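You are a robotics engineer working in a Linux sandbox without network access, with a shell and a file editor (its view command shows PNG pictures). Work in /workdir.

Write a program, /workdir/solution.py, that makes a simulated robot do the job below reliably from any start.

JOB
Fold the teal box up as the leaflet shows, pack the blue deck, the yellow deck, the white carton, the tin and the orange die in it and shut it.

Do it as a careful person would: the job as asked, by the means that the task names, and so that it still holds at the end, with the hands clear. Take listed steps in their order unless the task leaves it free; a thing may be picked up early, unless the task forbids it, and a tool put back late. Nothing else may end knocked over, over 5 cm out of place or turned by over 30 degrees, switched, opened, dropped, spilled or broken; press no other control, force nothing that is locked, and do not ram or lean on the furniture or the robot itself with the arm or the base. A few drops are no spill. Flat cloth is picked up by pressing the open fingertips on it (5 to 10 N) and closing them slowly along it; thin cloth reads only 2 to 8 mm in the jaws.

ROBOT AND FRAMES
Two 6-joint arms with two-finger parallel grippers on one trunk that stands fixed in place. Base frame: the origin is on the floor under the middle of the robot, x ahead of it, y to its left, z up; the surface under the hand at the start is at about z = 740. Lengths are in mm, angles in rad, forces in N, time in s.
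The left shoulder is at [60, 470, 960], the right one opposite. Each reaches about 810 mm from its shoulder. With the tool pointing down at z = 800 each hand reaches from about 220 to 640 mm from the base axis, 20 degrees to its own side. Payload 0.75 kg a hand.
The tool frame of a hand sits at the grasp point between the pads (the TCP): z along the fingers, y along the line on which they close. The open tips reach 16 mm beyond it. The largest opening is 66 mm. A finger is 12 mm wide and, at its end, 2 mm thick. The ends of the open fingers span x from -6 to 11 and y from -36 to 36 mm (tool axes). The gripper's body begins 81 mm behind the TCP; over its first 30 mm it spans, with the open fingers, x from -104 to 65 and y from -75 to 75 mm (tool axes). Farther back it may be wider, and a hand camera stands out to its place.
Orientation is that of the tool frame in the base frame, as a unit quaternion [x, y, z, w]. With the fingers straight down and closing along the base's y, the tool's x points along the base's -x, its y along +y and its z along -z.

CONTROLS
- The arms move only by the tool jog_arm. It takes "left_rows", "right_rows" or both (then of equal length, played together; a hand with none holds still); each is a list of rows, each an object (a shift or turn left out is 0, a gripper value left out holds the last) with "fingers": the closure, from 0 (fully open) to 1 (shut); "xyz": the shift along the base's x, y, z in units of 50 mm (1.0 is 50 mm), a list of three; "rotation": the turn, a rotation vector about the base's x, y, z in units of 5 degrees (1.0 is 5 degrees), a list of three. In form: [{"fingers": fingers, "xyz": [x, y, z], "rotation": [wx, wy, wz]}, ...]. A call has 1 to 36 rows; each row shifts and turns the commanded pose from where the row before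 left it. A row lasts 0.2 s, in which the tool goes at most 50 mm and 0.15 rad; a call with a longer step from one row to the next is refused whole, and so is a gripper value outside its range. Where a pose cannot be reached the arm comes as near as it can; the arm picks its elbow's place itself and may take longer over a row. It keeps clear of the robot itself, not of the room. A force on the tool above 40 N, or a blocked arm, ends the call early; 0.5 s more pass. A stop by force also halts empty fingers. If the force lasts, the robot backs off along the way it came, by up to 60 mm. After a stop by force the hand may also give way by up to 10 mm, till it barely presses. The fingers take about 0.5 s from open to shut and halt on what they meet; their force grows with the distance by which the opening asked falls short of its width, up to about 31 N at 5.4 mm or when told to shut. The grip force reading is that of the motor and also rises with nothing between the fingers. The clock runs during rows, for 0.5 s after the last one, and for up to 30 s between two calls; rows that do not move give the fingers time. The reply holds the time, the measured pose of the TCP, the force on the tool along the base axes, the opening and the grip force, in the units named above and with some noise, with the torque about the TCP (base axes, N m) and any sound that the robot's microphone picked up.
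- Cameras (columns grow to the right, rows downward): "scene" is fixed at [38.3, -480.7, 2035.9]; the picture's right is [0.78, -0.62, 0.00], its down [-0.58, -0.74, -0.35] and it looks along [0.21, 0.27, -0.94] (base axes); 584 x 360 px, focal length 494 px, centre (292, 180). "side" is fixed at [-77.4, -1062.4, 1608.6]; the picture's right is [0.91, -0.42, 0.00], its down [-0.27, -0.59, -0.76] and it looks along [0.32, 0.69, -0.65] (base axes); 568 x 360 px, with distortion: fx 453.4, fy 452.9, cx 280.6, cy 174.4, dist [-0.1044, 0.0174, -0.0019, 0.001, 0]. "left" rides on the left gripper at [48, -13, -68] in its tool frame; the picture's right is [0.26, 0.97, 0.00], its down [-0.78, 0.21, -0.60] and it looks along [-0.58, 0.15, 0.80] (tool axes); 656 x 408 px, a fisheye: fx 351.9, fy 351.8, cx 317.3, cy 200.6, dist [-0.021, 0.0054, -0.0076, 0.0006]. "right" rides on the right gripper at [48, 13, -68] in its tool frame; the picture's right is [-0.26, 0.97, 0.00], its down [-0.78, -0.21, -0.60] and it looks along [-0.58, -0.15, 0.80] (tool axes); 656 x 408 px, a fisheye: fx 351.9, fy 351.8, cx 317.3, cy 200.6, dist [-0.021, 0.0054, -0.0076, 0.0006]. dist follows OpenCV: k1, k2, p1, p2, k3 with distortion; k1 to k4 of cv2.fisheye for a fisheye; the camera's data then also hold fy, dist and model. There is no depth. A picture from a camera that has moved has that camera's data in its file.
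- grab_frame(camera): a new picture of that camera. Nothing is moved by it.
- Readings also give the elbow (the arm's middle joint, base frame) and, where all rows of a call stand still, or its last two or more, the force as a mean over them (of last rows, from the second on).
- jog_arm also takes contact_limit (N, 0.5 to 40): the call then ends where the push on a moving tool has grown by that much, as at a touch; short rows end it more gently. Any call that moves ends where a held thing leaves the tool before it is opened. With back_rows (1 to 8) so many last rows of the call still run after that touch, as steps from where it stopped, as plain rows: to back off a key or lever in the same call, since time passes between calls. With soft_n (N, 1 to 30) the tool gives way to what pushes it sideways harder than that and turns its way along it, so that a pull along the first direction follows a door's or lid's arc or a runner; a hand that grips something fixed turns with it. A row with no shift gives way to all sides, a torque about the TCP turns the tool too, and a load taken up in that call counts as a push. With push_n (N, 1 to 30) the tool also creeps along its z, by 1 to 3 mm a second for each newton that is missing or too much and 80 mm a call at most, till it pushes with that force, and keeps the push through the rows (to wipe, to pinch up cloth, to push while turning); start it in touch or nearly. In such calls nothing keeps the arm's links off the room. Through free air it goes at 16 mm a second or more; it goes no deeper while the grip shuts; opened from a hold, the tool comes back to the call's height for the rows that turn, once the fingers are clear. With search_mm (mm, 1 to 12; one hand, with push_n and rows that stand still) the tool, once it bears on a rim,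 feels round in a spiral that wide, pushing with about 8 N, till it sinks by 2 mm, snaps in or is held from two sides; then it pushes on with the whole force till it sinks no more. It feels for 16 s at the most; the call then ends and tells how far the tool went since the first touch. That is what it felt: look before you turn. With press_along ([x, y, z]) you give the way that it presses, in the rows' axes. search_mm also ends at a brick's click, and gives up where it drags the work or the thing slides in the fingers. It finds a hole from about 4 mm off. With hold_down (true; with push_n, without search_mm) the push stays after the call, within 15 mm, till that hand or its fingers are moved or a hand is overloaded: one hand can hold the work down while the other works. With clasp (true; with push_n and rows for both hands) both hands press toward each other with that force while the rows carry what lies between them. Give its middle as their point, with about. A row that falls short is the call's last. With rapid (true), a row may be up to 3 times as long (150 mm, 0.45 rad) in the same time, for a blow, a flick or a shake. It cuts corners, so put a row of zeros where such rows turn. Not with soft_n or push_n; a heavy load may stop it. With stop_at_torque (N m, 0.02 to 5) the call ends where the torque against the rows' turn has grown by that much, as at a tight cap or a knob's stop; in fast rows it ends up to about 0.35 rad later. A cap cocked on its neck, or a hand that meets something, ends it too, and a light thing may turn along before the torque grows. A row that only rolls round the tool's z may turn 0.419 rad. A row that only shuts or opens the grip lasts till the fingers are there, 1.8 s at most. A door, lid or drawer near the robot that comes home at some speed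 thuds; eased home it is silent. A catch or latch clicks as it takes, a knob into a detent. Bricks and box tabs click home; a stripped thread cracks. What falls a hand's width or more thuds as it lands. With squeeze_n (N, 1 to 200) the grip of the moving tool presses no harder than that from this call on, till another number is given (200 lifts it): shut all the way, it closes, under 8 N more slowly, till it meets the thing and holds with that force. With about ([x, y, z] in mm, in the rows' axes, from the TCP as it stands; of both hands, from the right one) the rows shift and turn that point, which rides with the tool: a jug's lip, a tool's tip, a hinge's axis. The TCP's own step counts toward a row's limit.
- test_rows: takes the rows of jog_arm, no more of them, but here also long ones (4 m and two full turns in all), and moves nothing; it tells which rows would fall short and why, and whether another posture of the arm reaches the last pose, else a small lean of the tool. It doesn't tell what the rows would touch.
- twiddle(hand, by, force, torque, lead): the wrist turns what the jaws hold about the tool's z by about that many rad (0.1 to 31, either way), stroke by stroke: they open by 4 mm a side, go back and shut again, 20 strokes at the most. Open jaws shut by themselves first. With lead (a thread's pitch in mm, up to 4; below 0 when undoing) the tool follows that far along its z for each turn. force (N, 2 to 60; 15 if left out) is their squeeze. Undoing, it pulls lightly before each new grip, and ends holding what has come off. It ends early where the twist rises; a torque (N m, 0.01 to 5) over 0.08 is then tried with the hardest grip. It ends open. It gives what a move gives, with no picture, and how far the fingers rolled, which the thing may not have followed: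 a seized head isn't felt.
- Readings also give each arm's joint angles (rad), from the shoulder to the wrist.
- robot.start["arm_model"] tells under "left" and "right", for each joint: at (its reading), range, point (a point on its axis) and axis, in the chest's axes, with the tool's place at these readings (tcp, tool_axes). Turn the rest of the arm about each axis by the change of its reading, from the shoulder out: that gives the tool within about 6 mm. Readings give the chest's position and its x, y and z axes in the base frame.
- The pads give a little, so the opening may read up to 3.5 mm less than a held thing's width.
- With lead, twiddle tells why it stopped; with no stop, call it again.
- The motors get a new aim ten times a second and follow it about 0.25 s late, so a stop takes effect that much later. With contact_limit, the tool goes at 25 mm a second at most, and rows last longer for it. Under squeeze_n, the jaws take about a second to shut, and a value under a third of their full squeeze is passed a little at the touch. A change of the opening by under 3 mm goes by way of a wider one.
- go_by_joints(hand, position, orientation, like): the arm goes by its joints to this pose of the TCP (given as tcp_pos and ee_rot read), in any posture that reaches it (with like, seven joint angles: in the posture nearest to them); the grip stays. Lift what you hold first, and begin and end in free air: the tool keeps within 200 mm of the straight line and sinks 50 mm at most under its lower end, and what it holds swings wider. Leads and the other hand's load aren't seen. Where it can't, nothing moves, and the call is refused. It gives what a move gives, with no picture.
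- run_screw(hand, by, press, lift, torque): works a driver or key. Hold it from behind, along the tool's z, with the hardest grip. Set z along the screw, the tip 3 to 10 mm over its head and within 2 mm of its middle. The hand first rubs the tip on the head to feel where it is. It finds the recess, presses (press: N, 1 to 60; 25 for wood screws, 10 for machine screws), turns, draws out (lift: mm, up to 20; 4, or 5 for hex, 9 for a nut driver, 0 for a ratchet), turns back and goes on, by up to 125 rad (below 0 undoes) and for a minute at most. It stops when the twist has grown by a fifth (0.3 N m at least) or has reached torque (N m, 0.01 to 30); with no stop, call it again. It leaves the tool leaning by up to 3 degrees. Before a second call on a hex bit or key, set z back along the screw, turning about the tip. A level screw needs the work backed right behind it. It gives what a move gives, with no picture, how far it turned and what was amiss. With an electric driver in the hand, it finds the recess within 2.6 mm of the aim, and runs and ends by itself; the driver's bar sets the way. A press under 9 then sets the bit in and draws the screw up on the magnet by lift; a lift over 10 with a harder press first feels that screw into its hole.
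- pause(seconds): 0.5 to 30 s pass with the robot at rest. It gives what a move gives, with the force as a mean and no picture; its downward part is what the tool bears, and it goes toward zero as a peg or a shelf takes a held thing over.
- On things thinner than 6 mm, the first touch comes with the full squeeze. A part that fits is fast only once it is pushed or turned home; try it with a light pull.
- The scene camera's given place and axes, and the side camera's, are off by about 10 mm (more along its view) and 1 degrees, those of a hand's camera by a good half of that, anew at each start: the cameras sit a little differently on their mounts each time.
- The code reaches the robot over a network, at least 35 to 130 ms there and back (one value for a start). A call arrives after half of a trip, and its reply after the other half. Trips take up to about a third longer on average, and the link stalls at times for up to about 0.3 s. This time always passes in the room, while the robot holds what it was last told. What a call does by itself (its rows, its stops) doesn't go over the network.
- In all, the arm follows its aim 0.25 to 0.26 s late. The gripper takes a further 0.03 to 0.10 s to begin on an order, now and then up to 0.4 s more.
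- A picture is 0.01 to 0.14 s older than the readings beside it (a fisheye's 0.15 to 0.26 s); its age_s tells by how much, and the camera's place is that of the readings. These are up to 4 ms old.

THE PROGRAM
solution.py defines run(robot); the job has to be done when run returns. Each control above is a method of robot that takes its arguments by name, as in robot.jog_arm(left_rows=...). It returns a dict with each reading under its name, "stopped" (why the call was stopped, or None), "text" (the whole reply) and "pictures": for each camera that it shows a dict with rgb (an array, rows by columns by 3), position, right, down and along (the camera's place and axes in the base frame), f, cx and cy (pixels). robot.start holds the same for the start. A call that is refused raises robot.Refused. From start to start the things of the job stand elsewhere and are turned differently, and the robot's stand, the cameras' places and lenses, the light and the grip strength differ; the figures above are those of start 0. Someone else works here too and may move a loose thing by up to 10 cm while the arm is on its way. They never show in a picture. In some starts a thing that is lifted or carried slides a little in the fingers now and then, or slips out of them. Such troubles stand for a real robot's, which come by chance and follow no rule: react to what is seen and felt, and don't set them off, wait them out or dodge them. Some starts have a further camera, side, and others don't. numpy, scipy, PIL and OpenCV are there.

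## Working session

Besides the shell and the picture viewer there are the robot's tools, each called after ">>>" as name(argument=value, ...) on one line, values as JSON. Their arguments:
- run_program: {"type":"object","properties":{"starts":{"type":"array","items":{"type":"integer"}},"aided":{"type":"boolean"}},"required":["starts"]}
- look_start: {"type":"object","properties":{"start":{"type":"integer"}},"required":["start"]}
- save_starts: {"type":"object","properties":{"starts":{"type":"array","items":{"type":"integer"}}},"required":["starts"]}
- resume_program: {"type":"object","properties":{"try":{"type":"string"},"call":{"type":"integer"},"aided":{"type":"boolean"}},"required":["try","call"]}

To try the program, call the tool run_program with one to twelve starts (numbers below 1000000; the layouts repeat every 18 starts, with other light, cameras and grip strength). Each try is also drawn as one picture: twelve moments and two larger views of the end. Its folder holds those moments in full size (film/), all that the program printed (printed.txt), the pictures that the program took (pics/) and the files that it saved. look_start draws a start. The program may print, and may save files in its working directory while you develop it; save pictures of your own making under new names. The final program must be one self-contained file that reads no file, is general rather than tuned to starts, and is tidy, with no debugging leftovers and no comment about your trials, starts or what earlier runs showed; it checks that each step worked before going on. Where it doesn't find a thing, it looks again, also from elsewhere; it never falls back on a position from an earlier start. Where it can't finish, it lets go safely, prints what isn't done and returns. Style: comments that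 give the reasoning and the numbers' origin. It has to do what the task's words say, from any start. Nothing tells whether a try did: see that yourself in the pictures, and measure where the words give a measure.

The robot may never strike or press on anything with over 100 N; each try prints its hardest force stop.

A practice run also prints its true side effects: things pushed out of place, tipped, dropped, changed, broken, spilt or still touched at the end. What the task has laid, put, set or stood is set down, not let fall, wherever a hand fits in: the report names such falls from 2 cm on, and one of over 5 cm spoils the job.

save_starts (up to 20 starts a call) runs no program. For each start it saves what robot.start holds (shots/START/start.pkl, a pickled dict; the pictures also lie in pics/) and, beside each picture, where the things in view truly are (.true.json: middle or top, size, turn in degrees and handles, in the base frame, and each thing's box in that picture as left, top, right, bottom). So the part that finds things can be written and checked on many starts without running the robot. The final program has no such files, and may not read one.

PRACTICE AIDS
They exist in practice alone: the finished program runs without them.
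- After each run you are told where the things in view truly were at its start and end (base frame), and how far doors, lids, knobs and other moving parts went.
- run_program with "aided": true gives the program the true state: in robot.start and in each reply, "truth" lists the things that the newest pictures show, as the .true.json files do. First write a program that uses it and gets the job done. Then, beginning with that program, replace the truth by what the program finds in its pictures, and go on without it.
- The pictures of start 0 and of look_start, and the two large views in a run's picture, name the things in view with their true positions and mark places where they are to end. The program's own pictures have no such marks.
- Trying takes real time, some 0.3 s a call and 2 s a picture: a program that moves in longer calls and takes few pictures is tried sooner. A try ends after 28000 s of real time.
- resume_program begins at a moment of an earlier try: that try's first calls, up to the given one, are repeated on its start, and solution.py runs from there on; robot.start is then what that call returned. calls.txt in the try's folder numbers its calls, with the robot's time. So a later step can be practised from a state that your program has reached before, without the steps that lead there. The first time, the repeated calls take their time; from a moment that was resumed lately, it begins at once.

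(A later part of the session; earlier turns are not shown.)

View /tmp/g0.png

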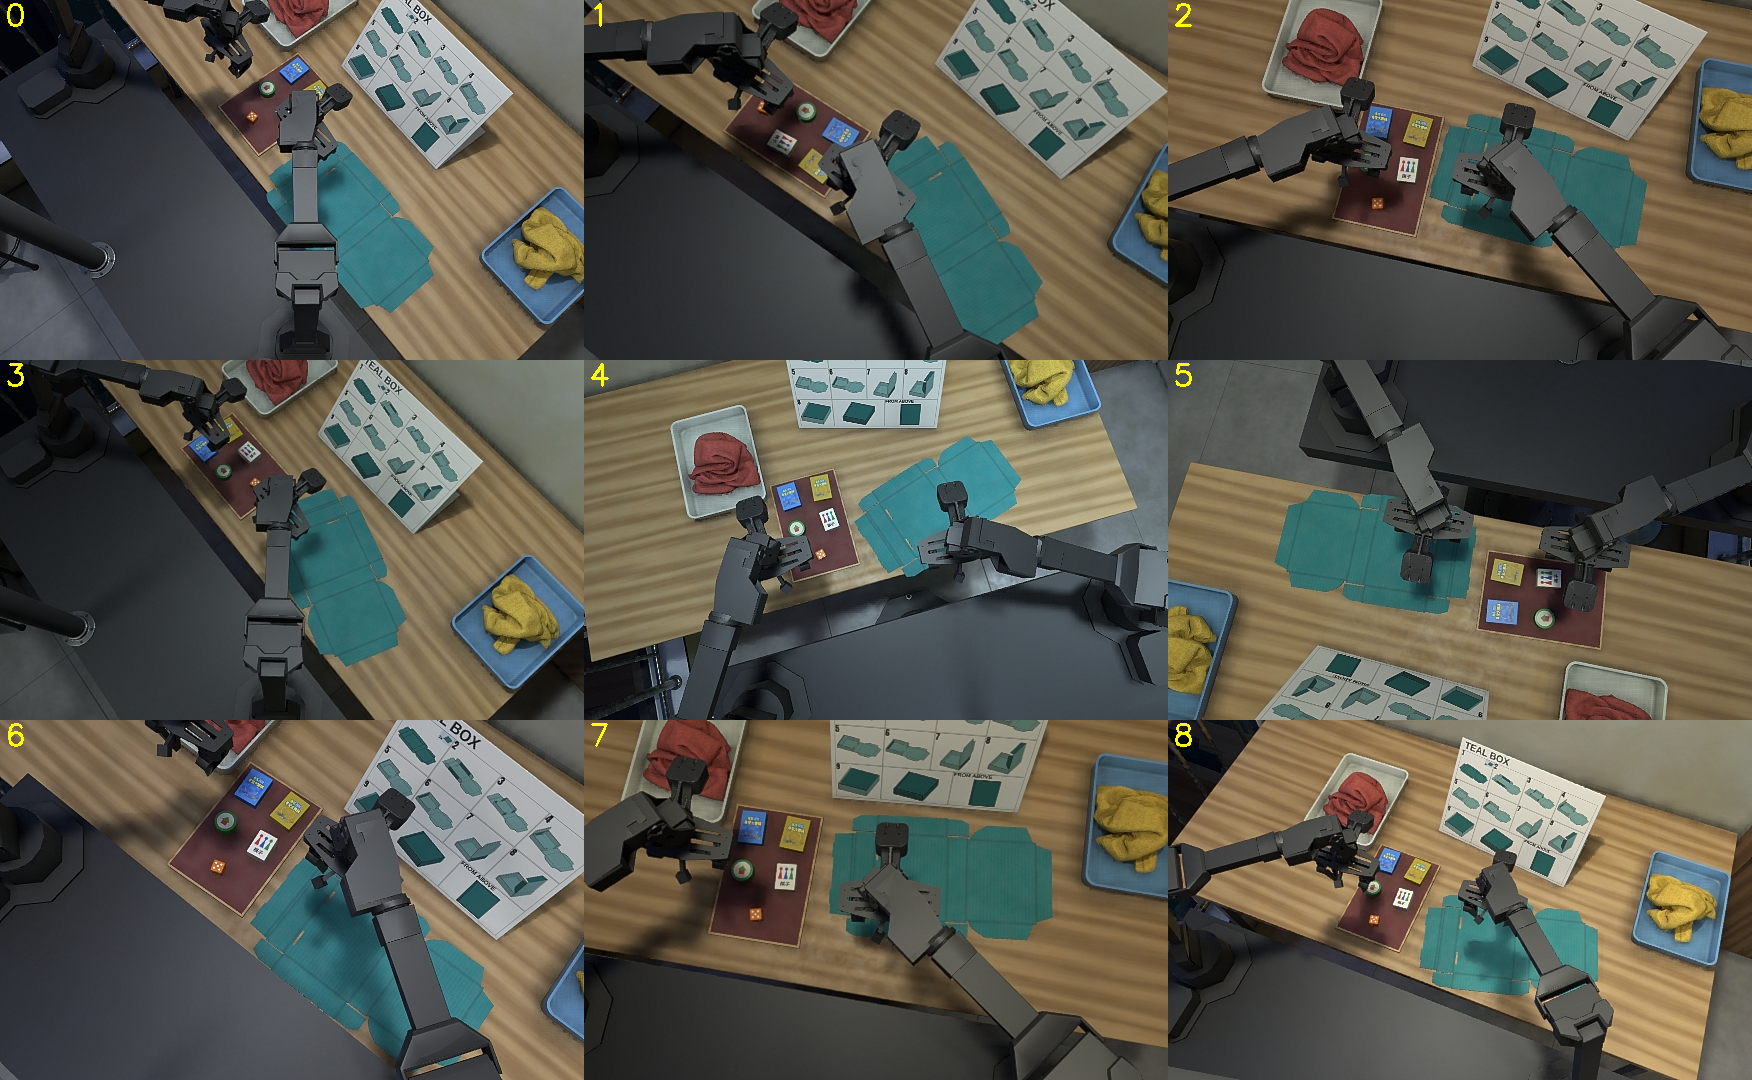

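View /tmp/g1.png

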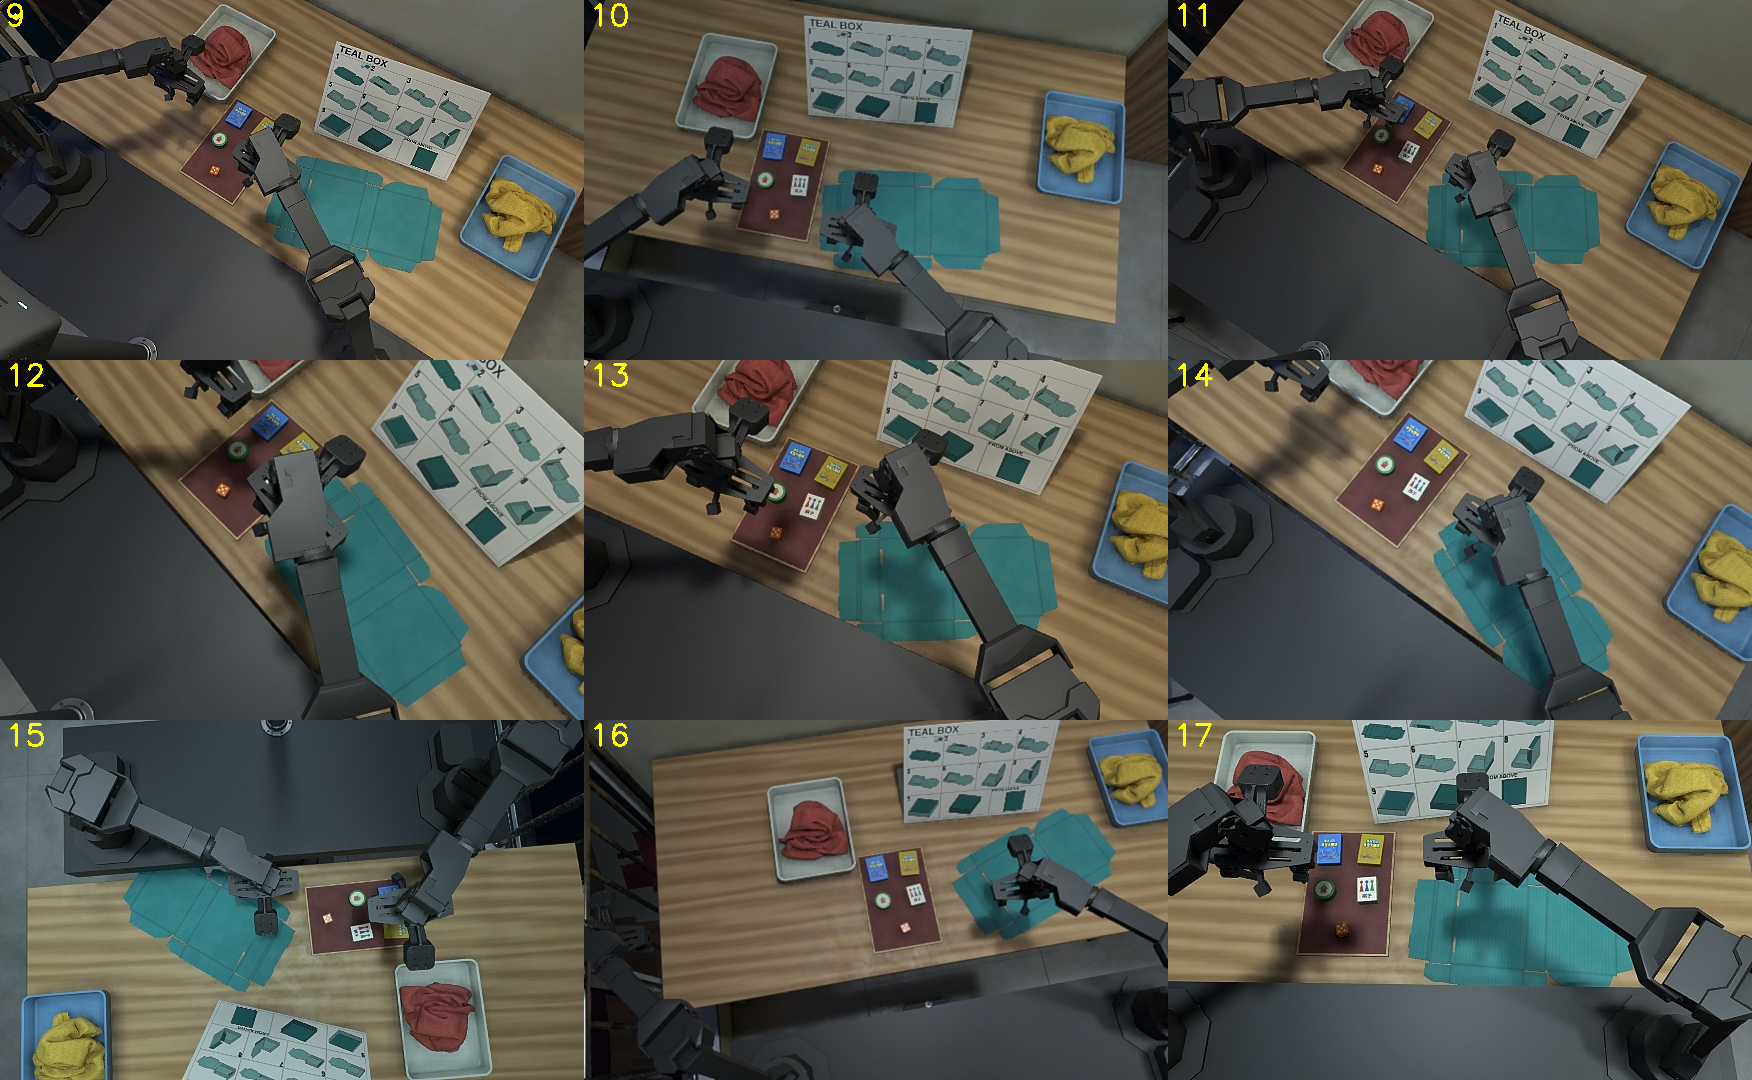

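```bash
mkdir -p /workdir/dev && cd /workdir && cat > dev/cam.py <<'EOF'
import numpy as np, cv2, json, pickle
def load(path):
    d=json.load(open(path[:-4]+'.json')); d['rgb']=cv2.imread(path)[...,::-1].copy(); return d
def camR(p): return np.array([p['right'],p['down'],p['along']],float)
def project(p,P):
    P=np.atleast_2d(np.asarray(P,float)); c=(P-np.array(p['position']))@camR(p).T
    fx=p['f']; fy=p.get('fy',fx); m=p.get('model')
    if m=='fisheye':
        r=np.hypot(c[:,0],c[:,1])+1e-9; th=np.arctan2(r,c[:,2]); k=p['dist']
        td=th*(1+k[0]*th**2+k[1]*th**4+k[2]*th**6+k[3]*th**8)
        x=c[:,0]/r*td; y=c[:,1]/r*td
    else:
        x=c[:,0]/c[:,2]; y=c[:,1]/c[:,2]
        if m:
            k1,k2,p1,p2,k3=p['dist']; r2=x*x+y*y; s=1+k1*r2+k2*r2**2+k3*r2**3
            x,y=x*s+2*p1*x*y+p2*(r2+2*x*x), y*s+p1*(r2+2*y*y)+2*p2*x*y
    return np.c_[fx*x+p['cx'],fy*y+p['cy']]
def rays(p,uv):
    uv=np.atleast_2d(np.asarray(uv,float)); fx=p['f']; fy=p.get('fy',fx); m=p.get('model')
    x=(uv[:,0]-p['cx'])/fx; y=(uv[:,1]-p['cy'])/fy
    if m=='fisheye':
        td=np.hypot(x,y)+1e-9; th=td.copy(); k=p['dist']
        for _ in range(10): th=td/(1+k[0]*th**2+k[1]*th**4+k[2]*th**6+k[3]*th**8)
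        c=np.c_[x/td*np.sin(th),y/td*np.sin(th),np.cos(th)]
    else:
        if m:
            K=np.array([[fx,0,p['cx']],[0,fy,p['cy']],[0,0,1]])
            q=cv2.undistortPoints(uv[:,None],K,np.array(p['dist'],float))[:,0]; x,y=q[:,0],q[:,1]
        c=np.c_[x,y,np.ones_like(x)]; c/=np.linalg.norm(c,axis=1)[:,None]
    return c@camR(p)
def onz(p,uv,z):
    d=rays(p,uv); o=np.array(p['position']); return o+d*((z-o[2])/d[:,2])[:,None]
def ortho(p,x0,x1,y0,y1,z,s=1.0):
    # x up, y left
    X,Y=np.meshgrid(np.arange(x1,x0,-1/s),np.arange(y1,y0,-1/s),indexing='ij')
    uv=project(p,np.c_[X.ravel(),Y.ravel(),np.full(X.size,z)]).astype(np.float32).reshape(*X.shape,2)
    return cv2.remap(p['rgb'],uv[...,0],uv[...,1],cv2.INTER_CUBIC)
EOF
python3 -c "
import sys; sys.path.insert(0,'dev')
from cam import *
s=pickle.load(open('shots/0/start.pkl','rb'))
p=s['pictures']['scene']
print(onz(p,[(342,65),(437,168)],742))
print(onz(p,[(512,92)],900),onz(p,[(512,92)],950))
ims=[]
for k in [10,4,16,5]:
    s=pickle.load(open(f'shots/{k}/start.pkl','rb'))
    ims.append(ortho(s['pictures']['scene'],100,900,-750,500,741,0.7))
cv2.imwrite('/tmp/a.png',np.vstack([np.hstack(ims[:2]),np.hstack(ims[2:])])[...,::-1])
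"
```

```text
[[ 686.20161143   93.02397705  742.        ]
 [ 677.04494688 -330.62928088  742.        ]]
[[ 903.17929166 -316.26117585  900.        ]] [[ 865.10907018 -323.49943732  950.        ]]
```

View /tmp/a.png

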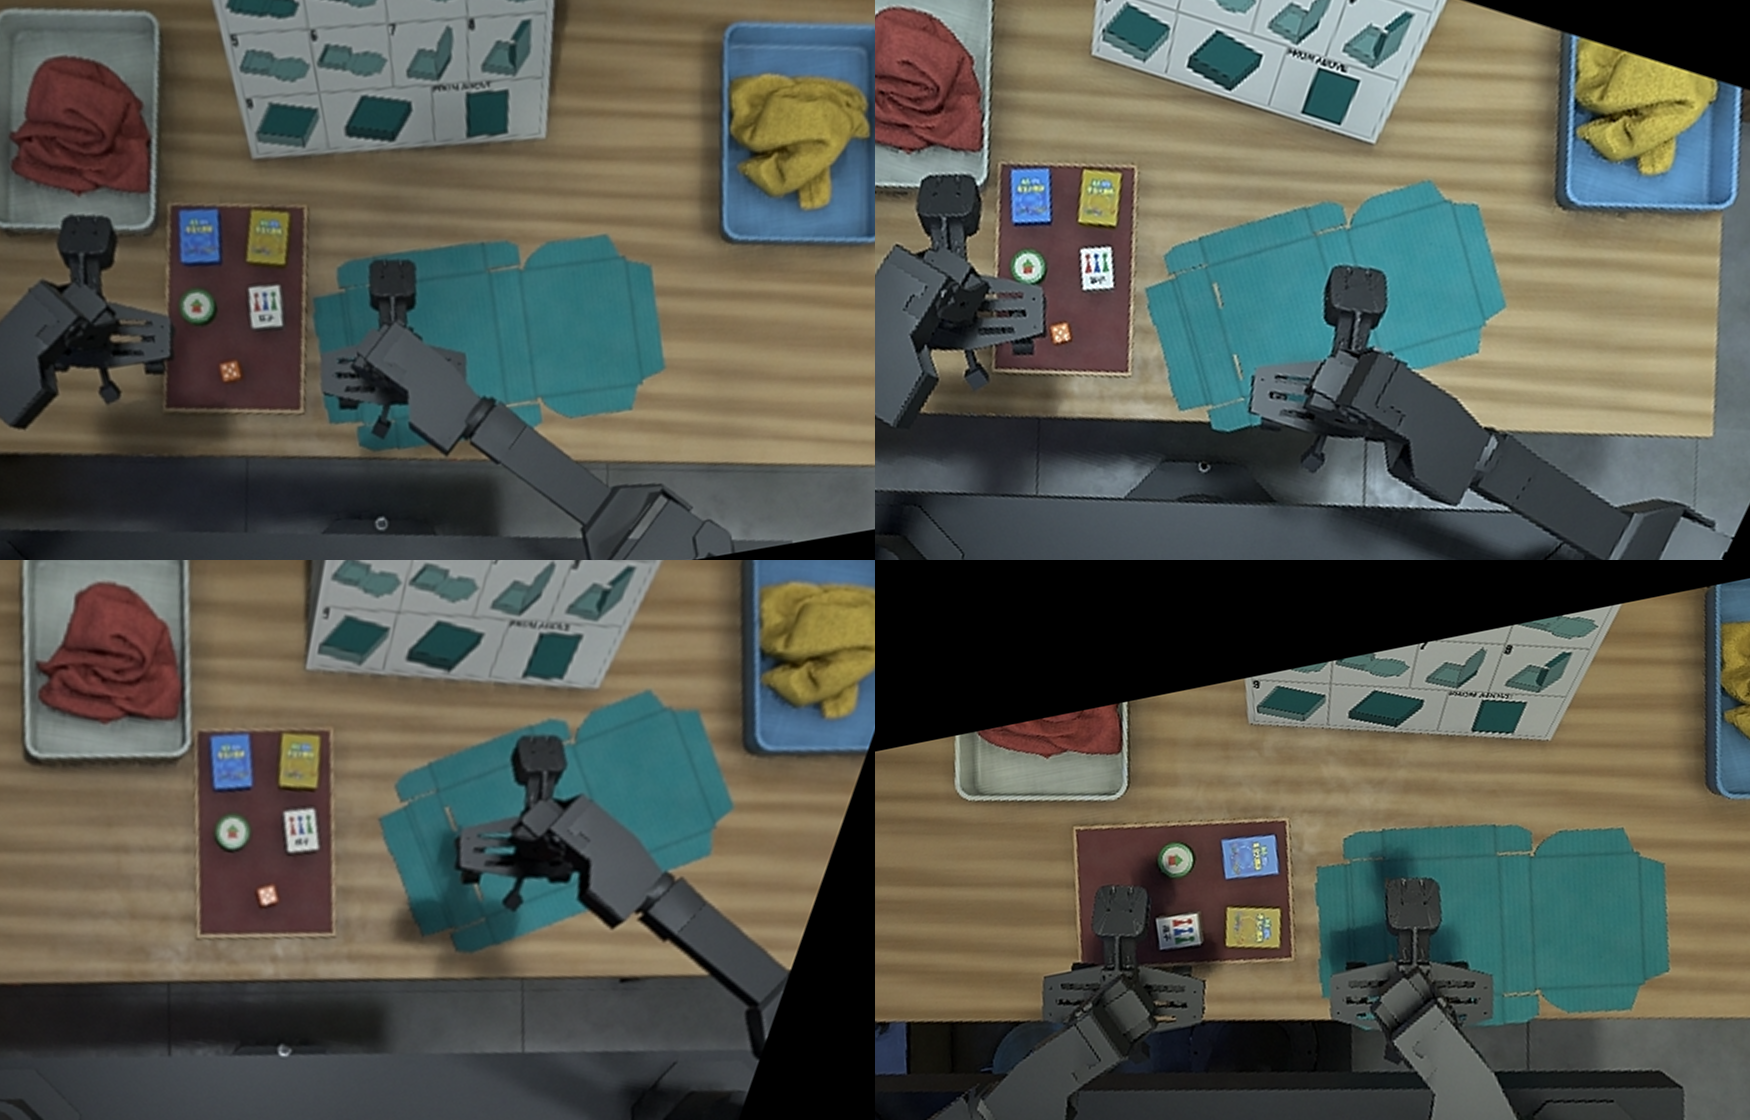

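```bash
cd /workdir && cat > solution.py <<'EOF'
import numpy as np, os, sys, time
from scipy.spatial.transform import Rotation as Rot
DOWN=Rot.from_quat([0,1,0,0])
class A:
    def __init__(s,robot):
        s.r=robot; s.last=robot.start
        s.cmd={h:(np.array(s.last[h+'_tcp_pos']),Rot.from_quat(s.last[h+'_ee_rot'])) for h in('left','right')}
    def go(s,h,p,R,f=None,**k):
        p0,R0=s.cmd[h]; p=np.array(p,float); w=(R*R0.inv()).as_rotvec()
        n=max(1,int(np.ceil(max(np.linalg.norm(p-p0)/40,np.linalg.norm(w)/0.12))))
        row={'xyz':list((p-p0)/n/50),'rotation':list(np.degrees(w)/n/5)}
        if f is not None: row['fingers']=f
        s.last=s.r.jog_arm(**{h+'_rows':[row]*n},**k); s.cmd[h]=(p,R)
        print(h,p,'->',s.last[h+'_tcp_pos'],np.degrees((Rot.from_quat(s.last[h+'_ee_rot'])*R.inv()).as_rotvec()).round(1),s.last[h+'_wrist_force'],s.last['time'],s.last['stopped'],list(s.last['pictures']))
def run(robot):
    print(os.getcwd(),os.listdir('.'),os.path.exists('/workdir/dev/cam.py'))
    a=A(robot)
    a.go('left',[300,400,1020],DOWN)
    print(a.last['text'])
    for p in ([560,-20,960],[560,-120,960],[560,-220,960],[620,-20,1030],[620,-120,1030],[620,-220,1030],[570,-20,860],[570,-120,860],[570,-220,860]):
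        a.go('right',p,Rot.from_euler('y',-10,degrees=True)*DOWN)
        r=robot.grab_frame(camera='right')
    print(r['text'])
    a.go('right',[400,-220,950],DOWN)
    for p in ([330,-120,900],[330,-240,900],[330,-360,900],[330,-480,900]):
        a.go('right',p,Rot.from_euler('y',25,degrees=True)*DOWN)
        r=robot.grab_frame(camera='right')
    a.go('right',[200,-700,1000],DOWN)
    robot.grab_frame(camera='scene'); robot.grab_frame(camera='side')
EOF
```

```text
(no output)
```

>>> run_program(starts=[0], aided=true)

```text
start 0: the program ran to its end; ended at 24 s after 31 calls; force stops 0; side effects: none; picture: runs/002_start0/film.png
truly, at the start (base frame, mm): teal box middle [360.0, -231.0, 741.0], turned -180.0 degrees; blue deck middle [529.0, 149.0, 758.0], turned -88.0 degrees; teal box inside top [360.0, -233.0, 743.0], turned -180.0 degrees; yellow deck middle [528.0, 53.0, 758.0], turned -95.0 degrees; white carton middle [428.0, 54.0, 762.0], turned -86.0 degrees; tin middle [429.0, 150.0, 761.0], turned -91.0 degrees; orange die middle [338.0, 103.0, 761.0], turned -77.0 degrees; teal box front wall middle [360.0, -128.0, 741.0], turned to -0.0 degrees (shut 90.0, open 0.0); teal box wall top middle [360.0, -103.0, 741.0], turned to -0.0 degrees (shut 90.0, open 0.0); teal box inner wall middle [360.0, -79.0, 741.0], turned to 0.0 degrees (shut 90.0, open 0.0); teal box right front ear middle [242.0, -126.0, 741.0], turned to -0.0 degrees (shut 90.0, open 0.0); red parts board middle [433.0, 102.0, 744.0], turned -91.0 degrees; teal box right side middle [242.0, -232.0, 741.0], turned to 0.0 degrees (shut 90.0, open 0.0); teal box left front ear middle [478.0, -126.0, 741.0], turned to -0.0 degrees (shut 90.0, open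 0.0); teal box left side middle [478.0, -231.0, 741.0], turned to 0.0 degrees (shut 90.0, open 0.0); teal box back wall middle [360.0, -335.0, 741.0], turned to -0.0 degrees (shut 90.0, open 0.0)
truly, at the end (base frame, mm): teal box middle [360.0, -231.0, 741.0], turned -180.0 degrees; blue deck middle [529.0, 149.0, 758.0], turned -88.0 degrees; teal box inside top [360.0, -233.0, 743.0], turned -180.0 degrees; yellow deck middle [528.0, 53.0, 758.0], turned -95.0 degrees; white carton middle [428.0, 54.0, 762.0], turned -86.0 degrees; tin middle [429.0, 150.0, 761.0], turned -91.0 degrees; orange die middle [338.0, 103.0, 761.0], turned -77.0 degrees; red parts board middle [433.0, 102.0, 744.0], turned -91.0 degrees
truly, parts that move: teal box front wall turns from 90 (shut) to 0 (open) degrees: -0 at the start, -0 to -0 on the way, -0 at the end; teal box wall top turns from 90 (shut) to 0 (open) degrees: -0 at the start, -0 to -0 on the way, -0 at the end; teal box inner wall turns from 90 (shut) to 0 (open) degrees: 0 at the start, 0 to 0 on the way, 0 at the end; teal box right front ear turns from 90 (shut) to 0 (open) degrees: -0 at the start, -0 to -0 on the way, -0 at the end; teal box right side turns from 90 (shut) to 0 (open) degrees: 0 at the start, 0 to 0 on the way, 0 at the end; teal box left front ear turns from 90 (shut) to 0 (open) degrees: -0 at the start, -0 to -0 on the way, -0 at the end; teal box left side turns from 90 (shut) to 0 (open) degrees: 0 at the start, 0 to 0 on the way, 0 at the end; teal box back wall turns from 90 (shut) to 0 (open) degrees: -0 at the start, -0 to -0 on the way, -0 at the end
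/workdir/runs/002_start0 ['.link', 'solution.py', 'printed.txt', 'pics'] True
left [ 300.  400. 1020.] -> [302.3, 398.9, 1023.9] [-0.6  0.1  0.1] [2.6, -0.3, 1.4] 2.0 None []
time: 2.0
left_tcp_pos: [302.3, 398.9, 1023.9]
left_ee_rot: [-0.001, 1.0, -0.005, -0.001]
left_wrist_force: [2.6, -0.3, 1.4]
left_ft_torque: [-0.03, -0.04, 0.03]
left_opening: 66.2
left_grasp_force: 0.1
left_joint angles: [0.276, -0.346, 0.0, 2.046, 0.01, 1.44, 0.276]
left_elbow: [16.2, 483.6, 1262.5]
right_tcp_pos: [320.7, -149.0, 1025.2]
right_ee_rot: [-0.002, 1.0, -0.008, -0.006]
right_wrist_force: [0.3, 0.2, 0.2]
right_ft_torque: [0.03, -0.04, -0.05]
right_opening: 65.9
right_grasp_force: 0.1
right_joint angles: [0.888, 0.201, 0.0, 1.428, 0.0, 1.534, 0.885]
right_elbow: [134.1, -379.1, 1243.2]
left joints allow a turn about the tool's z of: [3.316, -2.793]
chest position: [-0.0, 0.1, 959.9]
chest axes: [[1.0, 0.0, 0.0], [0.0, 1.0, 0.0], [0.0, 0.0, 1.0]]
right [560. -20. 960.] -> [472.5, -66.2, 978.1] [-0.6  4.6  0.1] [-0.6, -0.1, -0.4] 4.1 None []
right [ 560. -120.  960.] -> [475.0, -165.9, 974.1] [-0.8  4.7 -0.2] [3.5, 3.8, 0.6] 5.5 None []
right [ 560. -220.  960.] -> [475.9, -268.1, 977.1] [-0.4  4.7 -0.2] [3.4, 1.9, -1.0] 6.7 None []
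right [ 620.  -20. 1030.] -> [513.6, -141.9, 1022.1] [-0.5  4.8  0.2] [-2.5, -2.7, -0.4] 8.3 None []
right [ 620. -120. 1030.] -> [513.4, -237.9, 1020.6] [-0.4  5.  -0.3] [5.3, 2.2, 2.3] 9.7 None []
right [ 620. -220. 1030.] -> [515.3, -339.6, 1022.0] [-0.1  4.8 -0.2] [4.3, 1.0, 0.2] 10.9 None []
right [570. -20. 860.] -> [457.1, -142.5, 856.5] [-0.4  4.4  0.3] [-2.9, -2.4, 0.5] 12.9 None []
right [ 570. -120.  860.] -> [460.5, -239.0, 851.7] [-0.6  4.7 -0.2] [3.6, 1.7, -1.8] 14.2 None []
right [ 570. -220.  860.] -> [459.8, -338.8, 852.8] [-0.1  4.7 -0. ] [3.2, 2.1, -1.5] 15.4 None []
taken
right [ 400. -220.  950.] -> [296.8, -338.6, 950.4] [ 0.1  3.6 -0.1] [2.2, 0.8, 0.7] 17.1 None []
right [ 330. -120.  900.] -> [220.9, -242.6, 903.0] [-0.1  3.1 -0.1] [-2.0, -1.9, -0.6] 18.4 None []
right [ 330. -240.  900.] -> [223.1, -357.3, 904.5] [ 0.   3.5 -0.4] [2.2, 2.2, -0.4] 19.7 None []
right [ 330. -360.  900.] -> [224.9, -476.4, 904.9] [ 0.5  3.5 -0.2] [2.5, -0.5, -1.0] 20.9 None []
right [ 330. -480.  900.] -> [218.8, -595.0, 903.6] [ 1.   3.5 -0.3] [-2.1, 1.3, -0.1] 22.2 None []
right [ 200. -700. 1000.] -> [93.8, -814.4, 997.8] [ 1.7  3.4 -0.2] [-0.5, 2.0, -1.5] 24.2 None []
```

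```bash
cd /workdir; ls runs/002_start0 runs/002_start0/pics; cat runs/002_start0/calls.txt | head -20; python3 -c "
import cv2,glob,numpy as np
fs=sorted(glob.glob('runs/002_start0/pics/*right.png'))
print(fs)
ims=[cv2.rotate(cv2.imread(f),cv2.ROTATE_180) for f in fs if '000_' not in f]
cv2.imwrite('/tmp/a.png',np.vstack([np.hstack(ims[i*3:i*3+3]) for i in range(3)]))
cv2.imwrite('/tmp/b.png',np.vstack([np.hstack(ims[9+i*2:9+i*2+2]) for i in range(2)]))
"
```

```text
runs/002_start0:
calls.txt
film
film.png
pics
printed.txt
solution.py

runs/002_start0/pics:
000_left.json
000_left.png
000_right.json
000_right.png
000_scene.json
000_scene.png
000_side.json
000_side.png
003_right.json
003_right.png
006_right.json
006_right.png
008_right.json
008_right.png
010_right.json
010_right.png
012_right.json
012_right.png
015_right.json
015_right.png
017_right.json
017_right.png
019_right.json
019_right.png
021_right.json
021_right.png
025_right.json
025_right.png
027_right.json
027_right.png
029_right.json
029_right.png
032_right.json
032_right.png
034_scene.json
034_scene.png
035_side.json
035_side.png
1 2.0 s jog_arm
2 4.1 s jog_arm
3 4.1 s grab_frame
4 5.5 s jog_arm
5 5.5 s grab_frame
6 6.7 s jog_arm
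7 6.8 s grab_frame
8 8.3 s jog_arm
9 8.3 s grab_frame
10 9.7 s jog_arm
11 9.7 s grab_frame
12 10.9 s jog_arm
13 11.0 s grab_frame
14 12.9 s jog_arm
15 13.0 s grab_frame
16 14.2 s jog_arm
17 14.2 s grab_frame
18 15.4 s jog_arm
19 15.5 s grab_frame
20 17.1 s jog_arm
['runs/002_start0/pics/000_right.png', 'runs/002_start0/pics/003_right.png', 'runs/002_start0/pics/006_right.png', 'runs/002_start0/pics/008_right.png', 'runs/002_start0/pics/010_right.png', 'runs/002_start0/pics/012_right.png', 'runs/002_start0/pics/015_right.png', 'runs/002_start0/pics/017_right.png', 'runs/002_start0/pics/019_right.png', 'runs/002_start0/pics/021_right.png', 'runs/002_start0/pics/025_right.png', 'runs/002_start0/pics/027_right.png', 'runs/002_start0/pics/029_right.png', 'runs/002_start0/pics/032_right.png']
```

View /tmp/a.png

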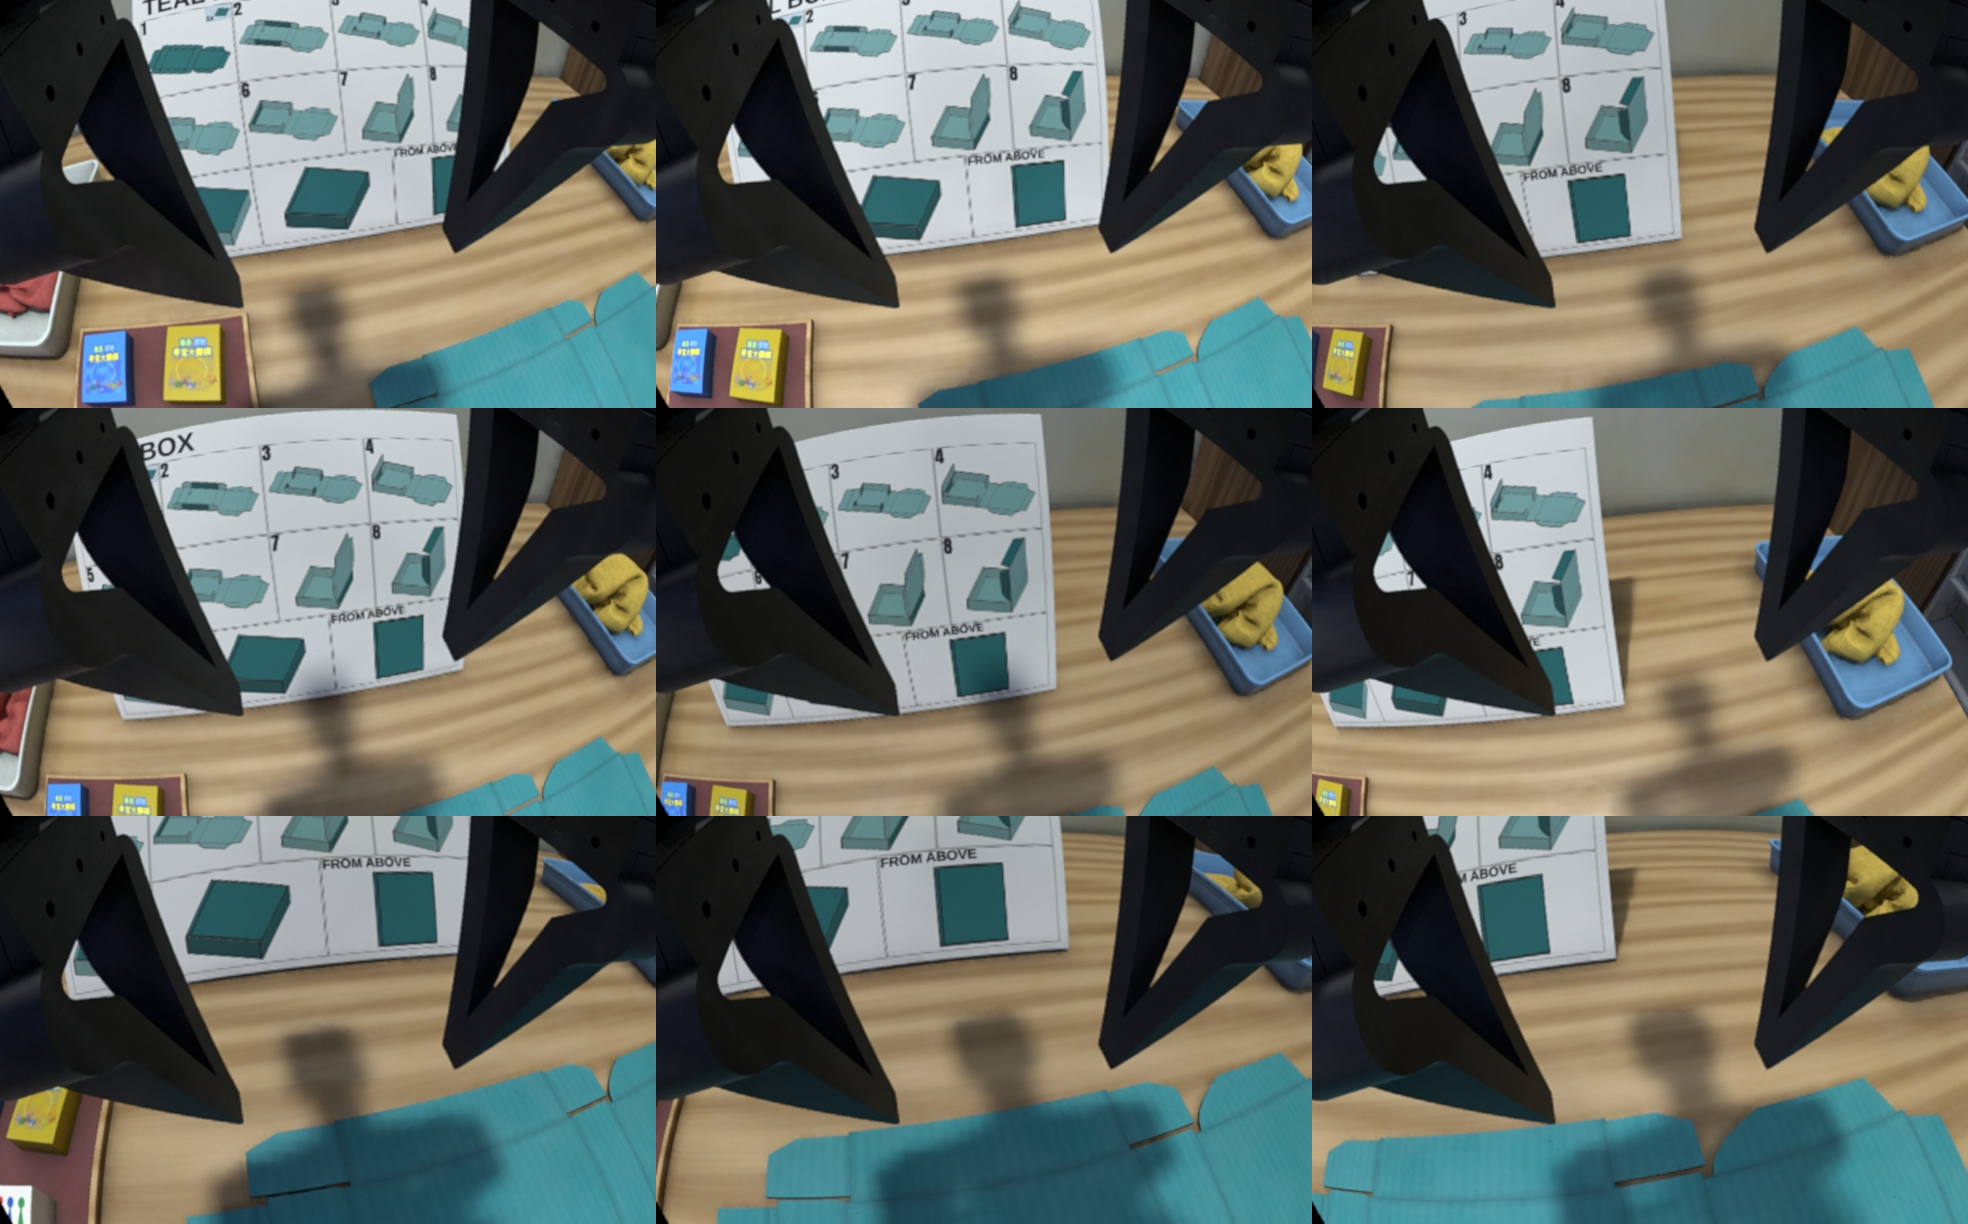

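```bash
cd /workdir && cat > solution.py <<'EOF'
import numpy as np, os, sys, time
from scipy.spatial.transform import Rotation as Rot
DOWN=Rot.from_quat([0,1,0,0])
class A:
    def __init__(s,robot):
        s.r=robot; s.last=robot.start
    def go(s,h,p,R,f=None,**k):
        p0,R0=np.array(s.last[h+'_tcp_pos']),Rot.from_quat(s.last[h+'_ee_rot']); p=np.array(p,float); w=(R*R0.inv()).as_rotvec()
        n=max(1,int(np.ceil(max(np.linalg.norm(p-p0)/40,np.linalg.norm(w)/0.12))))
        row={'xyz':list((p-p0)/n/50),'rotation':list(np.degrees(w)/n/5)}
        if f is not None: row['fingers']=f
        s.last=s.r.jog_arm(**{h+'_rows':[row]*n},**k)
        print(h,p,'->',s.last[h+'_tcp_pos'],np.degrees((Rot.from_quat(s.last[h+'_ee_rot'])*R.inv()).as_rotvec()).round(1),s.last[h+'_wrist_force'],s.last['time'],s.last['stopped'],list(s.last['pictures']))
def run(robot):
    a=A(robot)
    a.go('left',[300,400,1020],DOWN)
    R=Rot.from_euler('y',-45,degrees=True)*DOWN
    a.go('right',[450,-200,950],R)
    for x,z in ((735,900),(700,845)):
      for y in (-260,-170,-120):
        a.go('right',[x,y,z],Rot.from_euler('z',15,degrees=True)*R)
        r=robot.grab_frame(camera='right')
    a.go('right',[450,-300,950],R)
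    a.go('left',[450,200,950],R)
    for x,z in ((745,920),(700,845)):
      for y in (100,50):
        a.go('left',[x-20,y,z],Rot.from_euler('z',-25,degrees=True)*R)
        r=robot.grab_frame(camera='left')
    print(robot.test_rows(right_rows=[{'xyz':[8,0,0]}]))
EOF
```

```text
(no output)
```

>>> run_program(starts=[0])

```text
start 0: the program ran to its end; ended at 22 s after 25 calls; force stops 0; side effects: none; picture: runs/003_start0/film.png
truly, at the start (base frame, mm): teal box middle [360.0, -231.0, 741.0], turned -180.0 degrees; blue deck middle [529.0, 149.0, 758.0], turned -88.0 degrees; teal box inside top [360.0, -233.0, 743.0], turned -180.0 degrees; yellow deck middle [528.0, 53.0, 758.0], turned -95.0 degrees; white carton middle [428.0, 54.0, 762.0], turned -86.0 degrees; tin middle [429.0, 150.0, 761.0], turned -91.0 degrees; orange die middle [338.0, 103.0, 761.0], turned -77.0 degrees; teal box front wall middle [360.0, -128.0, 741.0], turned to -0.0 degrees (shut 90.0, open 0.0); teal box wall top middle [360.0, -103.0, 741.0], turned to -0.0 degrees (shut 90.0, open 0.0); teal box inner wall middle [360.0, -79.0, 741.0], turned to 0.0 degrees (shut 90.0, open 0.0); teal box right front ear middle [242.0, -126.0, 741.0], turned to -0.0 degrees (shut 90.0, open 0.0); red parts board middle [433.0, 102.0, 744.0], turned -91.0 degrees; teal box right side middle [242.0, -232.0, 741.0], turned to 0.0 degrees (shut 90.0, open 0.0); teal box left front ear middle [478.0, -126.0, 741.0], turned to -0.0 degrees (shut 90.0, open 0.0); teal box left side middle [478.0, -231.0, 741.0], turned to 0.0 degrees (shut 90.0, open 0.0); teal box back wall middle [360.0, -335.0, 741.0], turned to -0.0 degrees (shut 90.0, open 0.0)
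truly, at the end (base frame, mm): teal box middle [360.0, -231.0, 741.0], turned -180.0 degrees; blue deck middle [529.0, 149.0, 758.0], turned -88.0 degrees; teal box inside top [360.0, -233.0, 743.0], turned -180.0 degrees; yellow deck middle [528.0, 53.0, 758.0], turned -95.0 degrees; white carton middle [428.0, 54.0, 762.0], turned -86.0 degrees; tin middle [429.0, 150.0, 761.0], turned -91.0 degrees; orange die middle [338.0, 103.0, 761.0], turned -77.0 degrees; box leaflet middle [773.0, -126.0, 873.0], turned -86.0 degrees; teal box left back ear middle [478.0, -334.0, 741.0], turned to 0.0 degrees (shut 90.0, open 0.0); teal box left side middle [478.0, -231.0, 741.0], turned to 0.0 degrees (shut 90.0, open 0.0); teal box back wall middle [360.0, -335.0, 741.0], turned to -0.0 degrees (shut 90.0, open 0.0); teal box left lid wing middle [469.0, -435.0, 741.0], turned to 0.0 degrees (shut 90.0, open 0.0); red parts board middle [433.0, 102.0, 744.0], turned -91.0 degrees; teal box left front ear middle [478.0, -126.0, 741.0], turned to -0.0 degrees (shut 90.0, open 0.0); teal box lid middle [360.0, -433.0, 741.0], turned to 0.0 degrees (shut 90.0, open 0.0); red t-shirt middle [690.0, 324.0, 776.0]
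truly, parts that move: teal box front wall turns from 90 (shut) to 0 (open) degrees: -0 at the start, -0 to -0 on the way, -0 at the end; teal box wall top turns from 90 (shut) to 0 (open) degrees: -0 at the start, -0 to -0 on the way, -0 at the end; teal box inner wall turns from 90 (shut) to 0 (open) degrees: 0 at the start, 0 to 0 on the way, 0 at the end; teal box right front ear turns from 90 (shut) to 0 (open) degrees: -0 at the start, -0 to -0 on the way, -0 at the end; teal box right side turns from 90 (shut) to 0 (open) degrees: 0 at the start, 0 to 0 on the way, 0 at the end; teal box left front ear turns from 90 (shut) to 0 (open) degrees: -0 at the start, -0 to -0 on the way, -0 at the end; teal box left side turns from 90 (shut) to 0 (open) degrees: 0 at the start, 0 to 0 on the way, 0 at the end; teal box back wall turns from 90 (shut) to 0 (open) degrees: -0 at the start, -0 to -0 on the way, -0 at the end
left [ 300.  400. 1020.] -> [302.3, 398.9, 1023.9] [-0.6  0.1  0.1] [2.6, -0.3, 1.4] 2.0 None []
right [ 450. -200.  950.] -> [448.4, -198.6, 955.2] [ 0.6 -0.   0.6] [0.4, 0.8, 0.8] 4.0 None []
right [ 735. -260.  900.] -> [733.3, -259.5, 894.3] [-0.2  0.5  0.1] [-5.4, -1.4, 2.1] 6.1 None []
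right [ 735. -170.  900.] -> [735.3, -172.6, 892.1] [-0.1  0.7  0.4] [-3.3, -3.2, 0.6] 7.4 None []
right [ 735. -120.  900.] -> [737.8, -172.3, 901.6] [ 0.3 -0.3  0. ] [0.2, -0.7, 1.9] 8.2 None []
right [ 700. -260.  845.] -> [692.4, -258.7, 826.2] [-0.5  1.6 -0.5] [5.0, 2.0, -1.2] 9.7 None []
right [ 700. -170.  845.] -> [702.6, -171.1, 856.7] [-0.1 -1.   0.3] [-5.6, -2.9, 1.4] 11.0 None []
right [ 700. -120.  845.] -> [699.7, -119.8, 844.1] [-0.2 -0.1  0.2] [-7.3, -4.4, 1.6] 12.0 None []
right [ 450. -300.  950.] -> [457.7, -297.4, 956.0] [ 0.2 -0.6 -0.4] [2.3, 1.3, -0.6] 14.6 None []
left [450. 200. 950.] -> [445.1, 204.3, 946.6] [ 0.5 -0.   0.3] [-2.1, 1.5, 0.4] 16.6 None []
left [725. 100. 920.] -> [699.1, 106.5, 892.7] [0.5 2.1 1.7] [3.6, -1.5, -1.6] 18.9 None []
left [725.  50. 920.] -> [700.5, 105.5, 903.5] [-0.   1.3  1.6] [2.4, -1.5, -1.4] 19.7 None []
left [680. 100. 845.] -> [680.7, 103.8, 854.1] [-0.1 -0.4 -0.1] [3.4, -2.2, -0.5] 20.8 None []
left [680.  50. 845.] -> [676.0, 58.2, 842.9] [ 0.4  0.2 -0.3] [-3.2, 2.5, 1.2] 21.8 None []
{'stopped': None, 'text': 'right hand would fall short: row 1 (row 1: the arm is stretched; short by 86.0 mm and 0.0 rad; no clear posture reaches the last pose from here)', 'right hand would fall short': 'row 1 (row 1: the arm is stretched; short by 86.0 mm and 0.0 rad; no clear posture reaches the last pose from here)', 'pictures': {}}
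```

View /tmp/b.png

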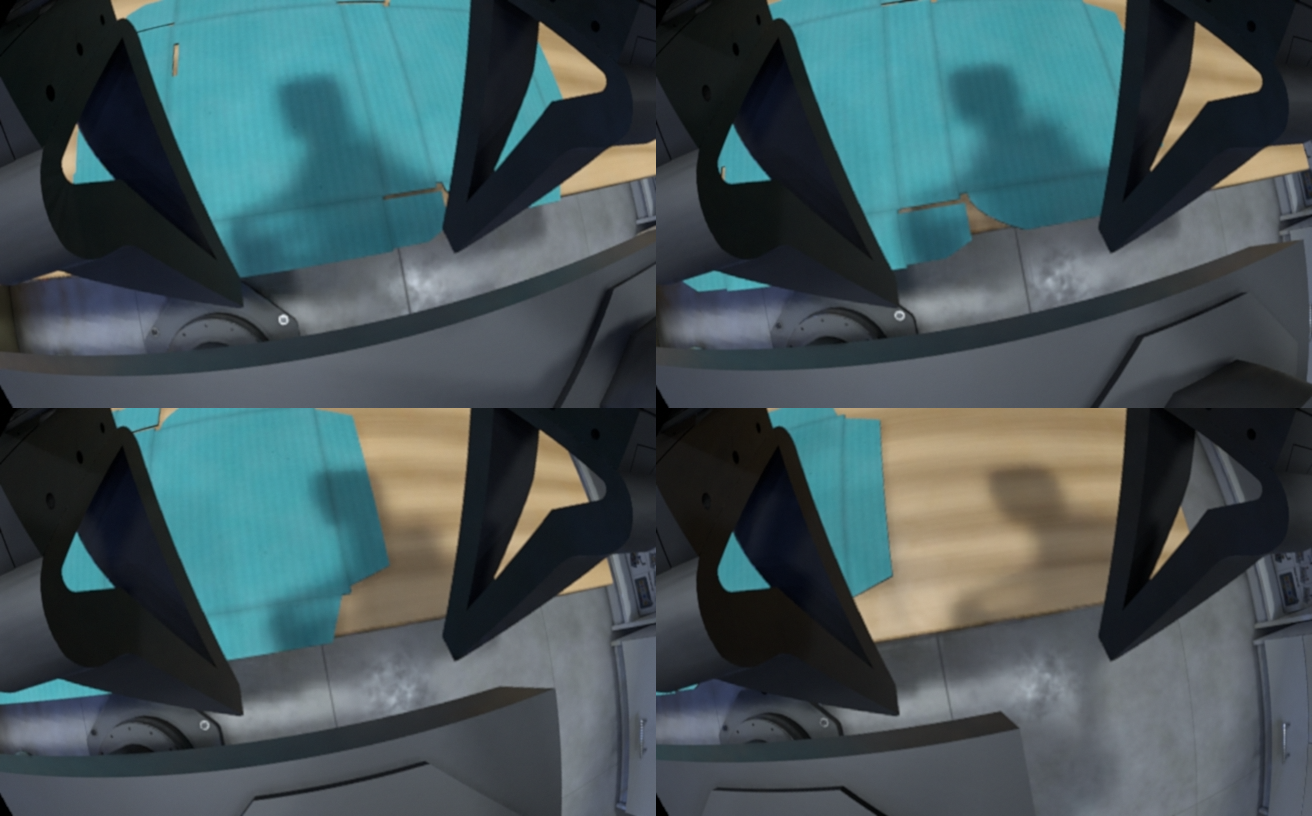

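```bash
cd /workdir; python3 -c "
import cv2,glob,numpy as np
fs=sorted(glob.glob('runs/003_start0/pics/*right.png'))[1:]+sorted(glob.glob('runs/003_start0/pics/*left.png'))[1:]
print(fs)
ims=[cv2.rotate(cv2.imread(f),cv2.ROTATE_180) for f in fs]
ims=[ims[i] for i in (0,1,3,4,5,6,7,8,9)]
cv2.imwrite('/tmp/a.png',np.vstack([np.hstack(ims[i*3:i*3+3]) for i in range(3)]))
"
```

```text
['runs/003_start0/pics/005_right.png', 'runs/003_start0/pics/007_right.png', 'runs/003_start0/pics/009_right.png', 'runs/003_start0/pics/011_right.png', 'runs/003_start0/pics/013_right.png', 'runs/003_start0/pics/016_right.png', 'runs/003_start0/pics/021_left.png', 'runs/003_start0/pics/023_left.png', 'runs/003_start0/pics/025_left.png', 'runs/003_start0/pics/027_left.png']
```

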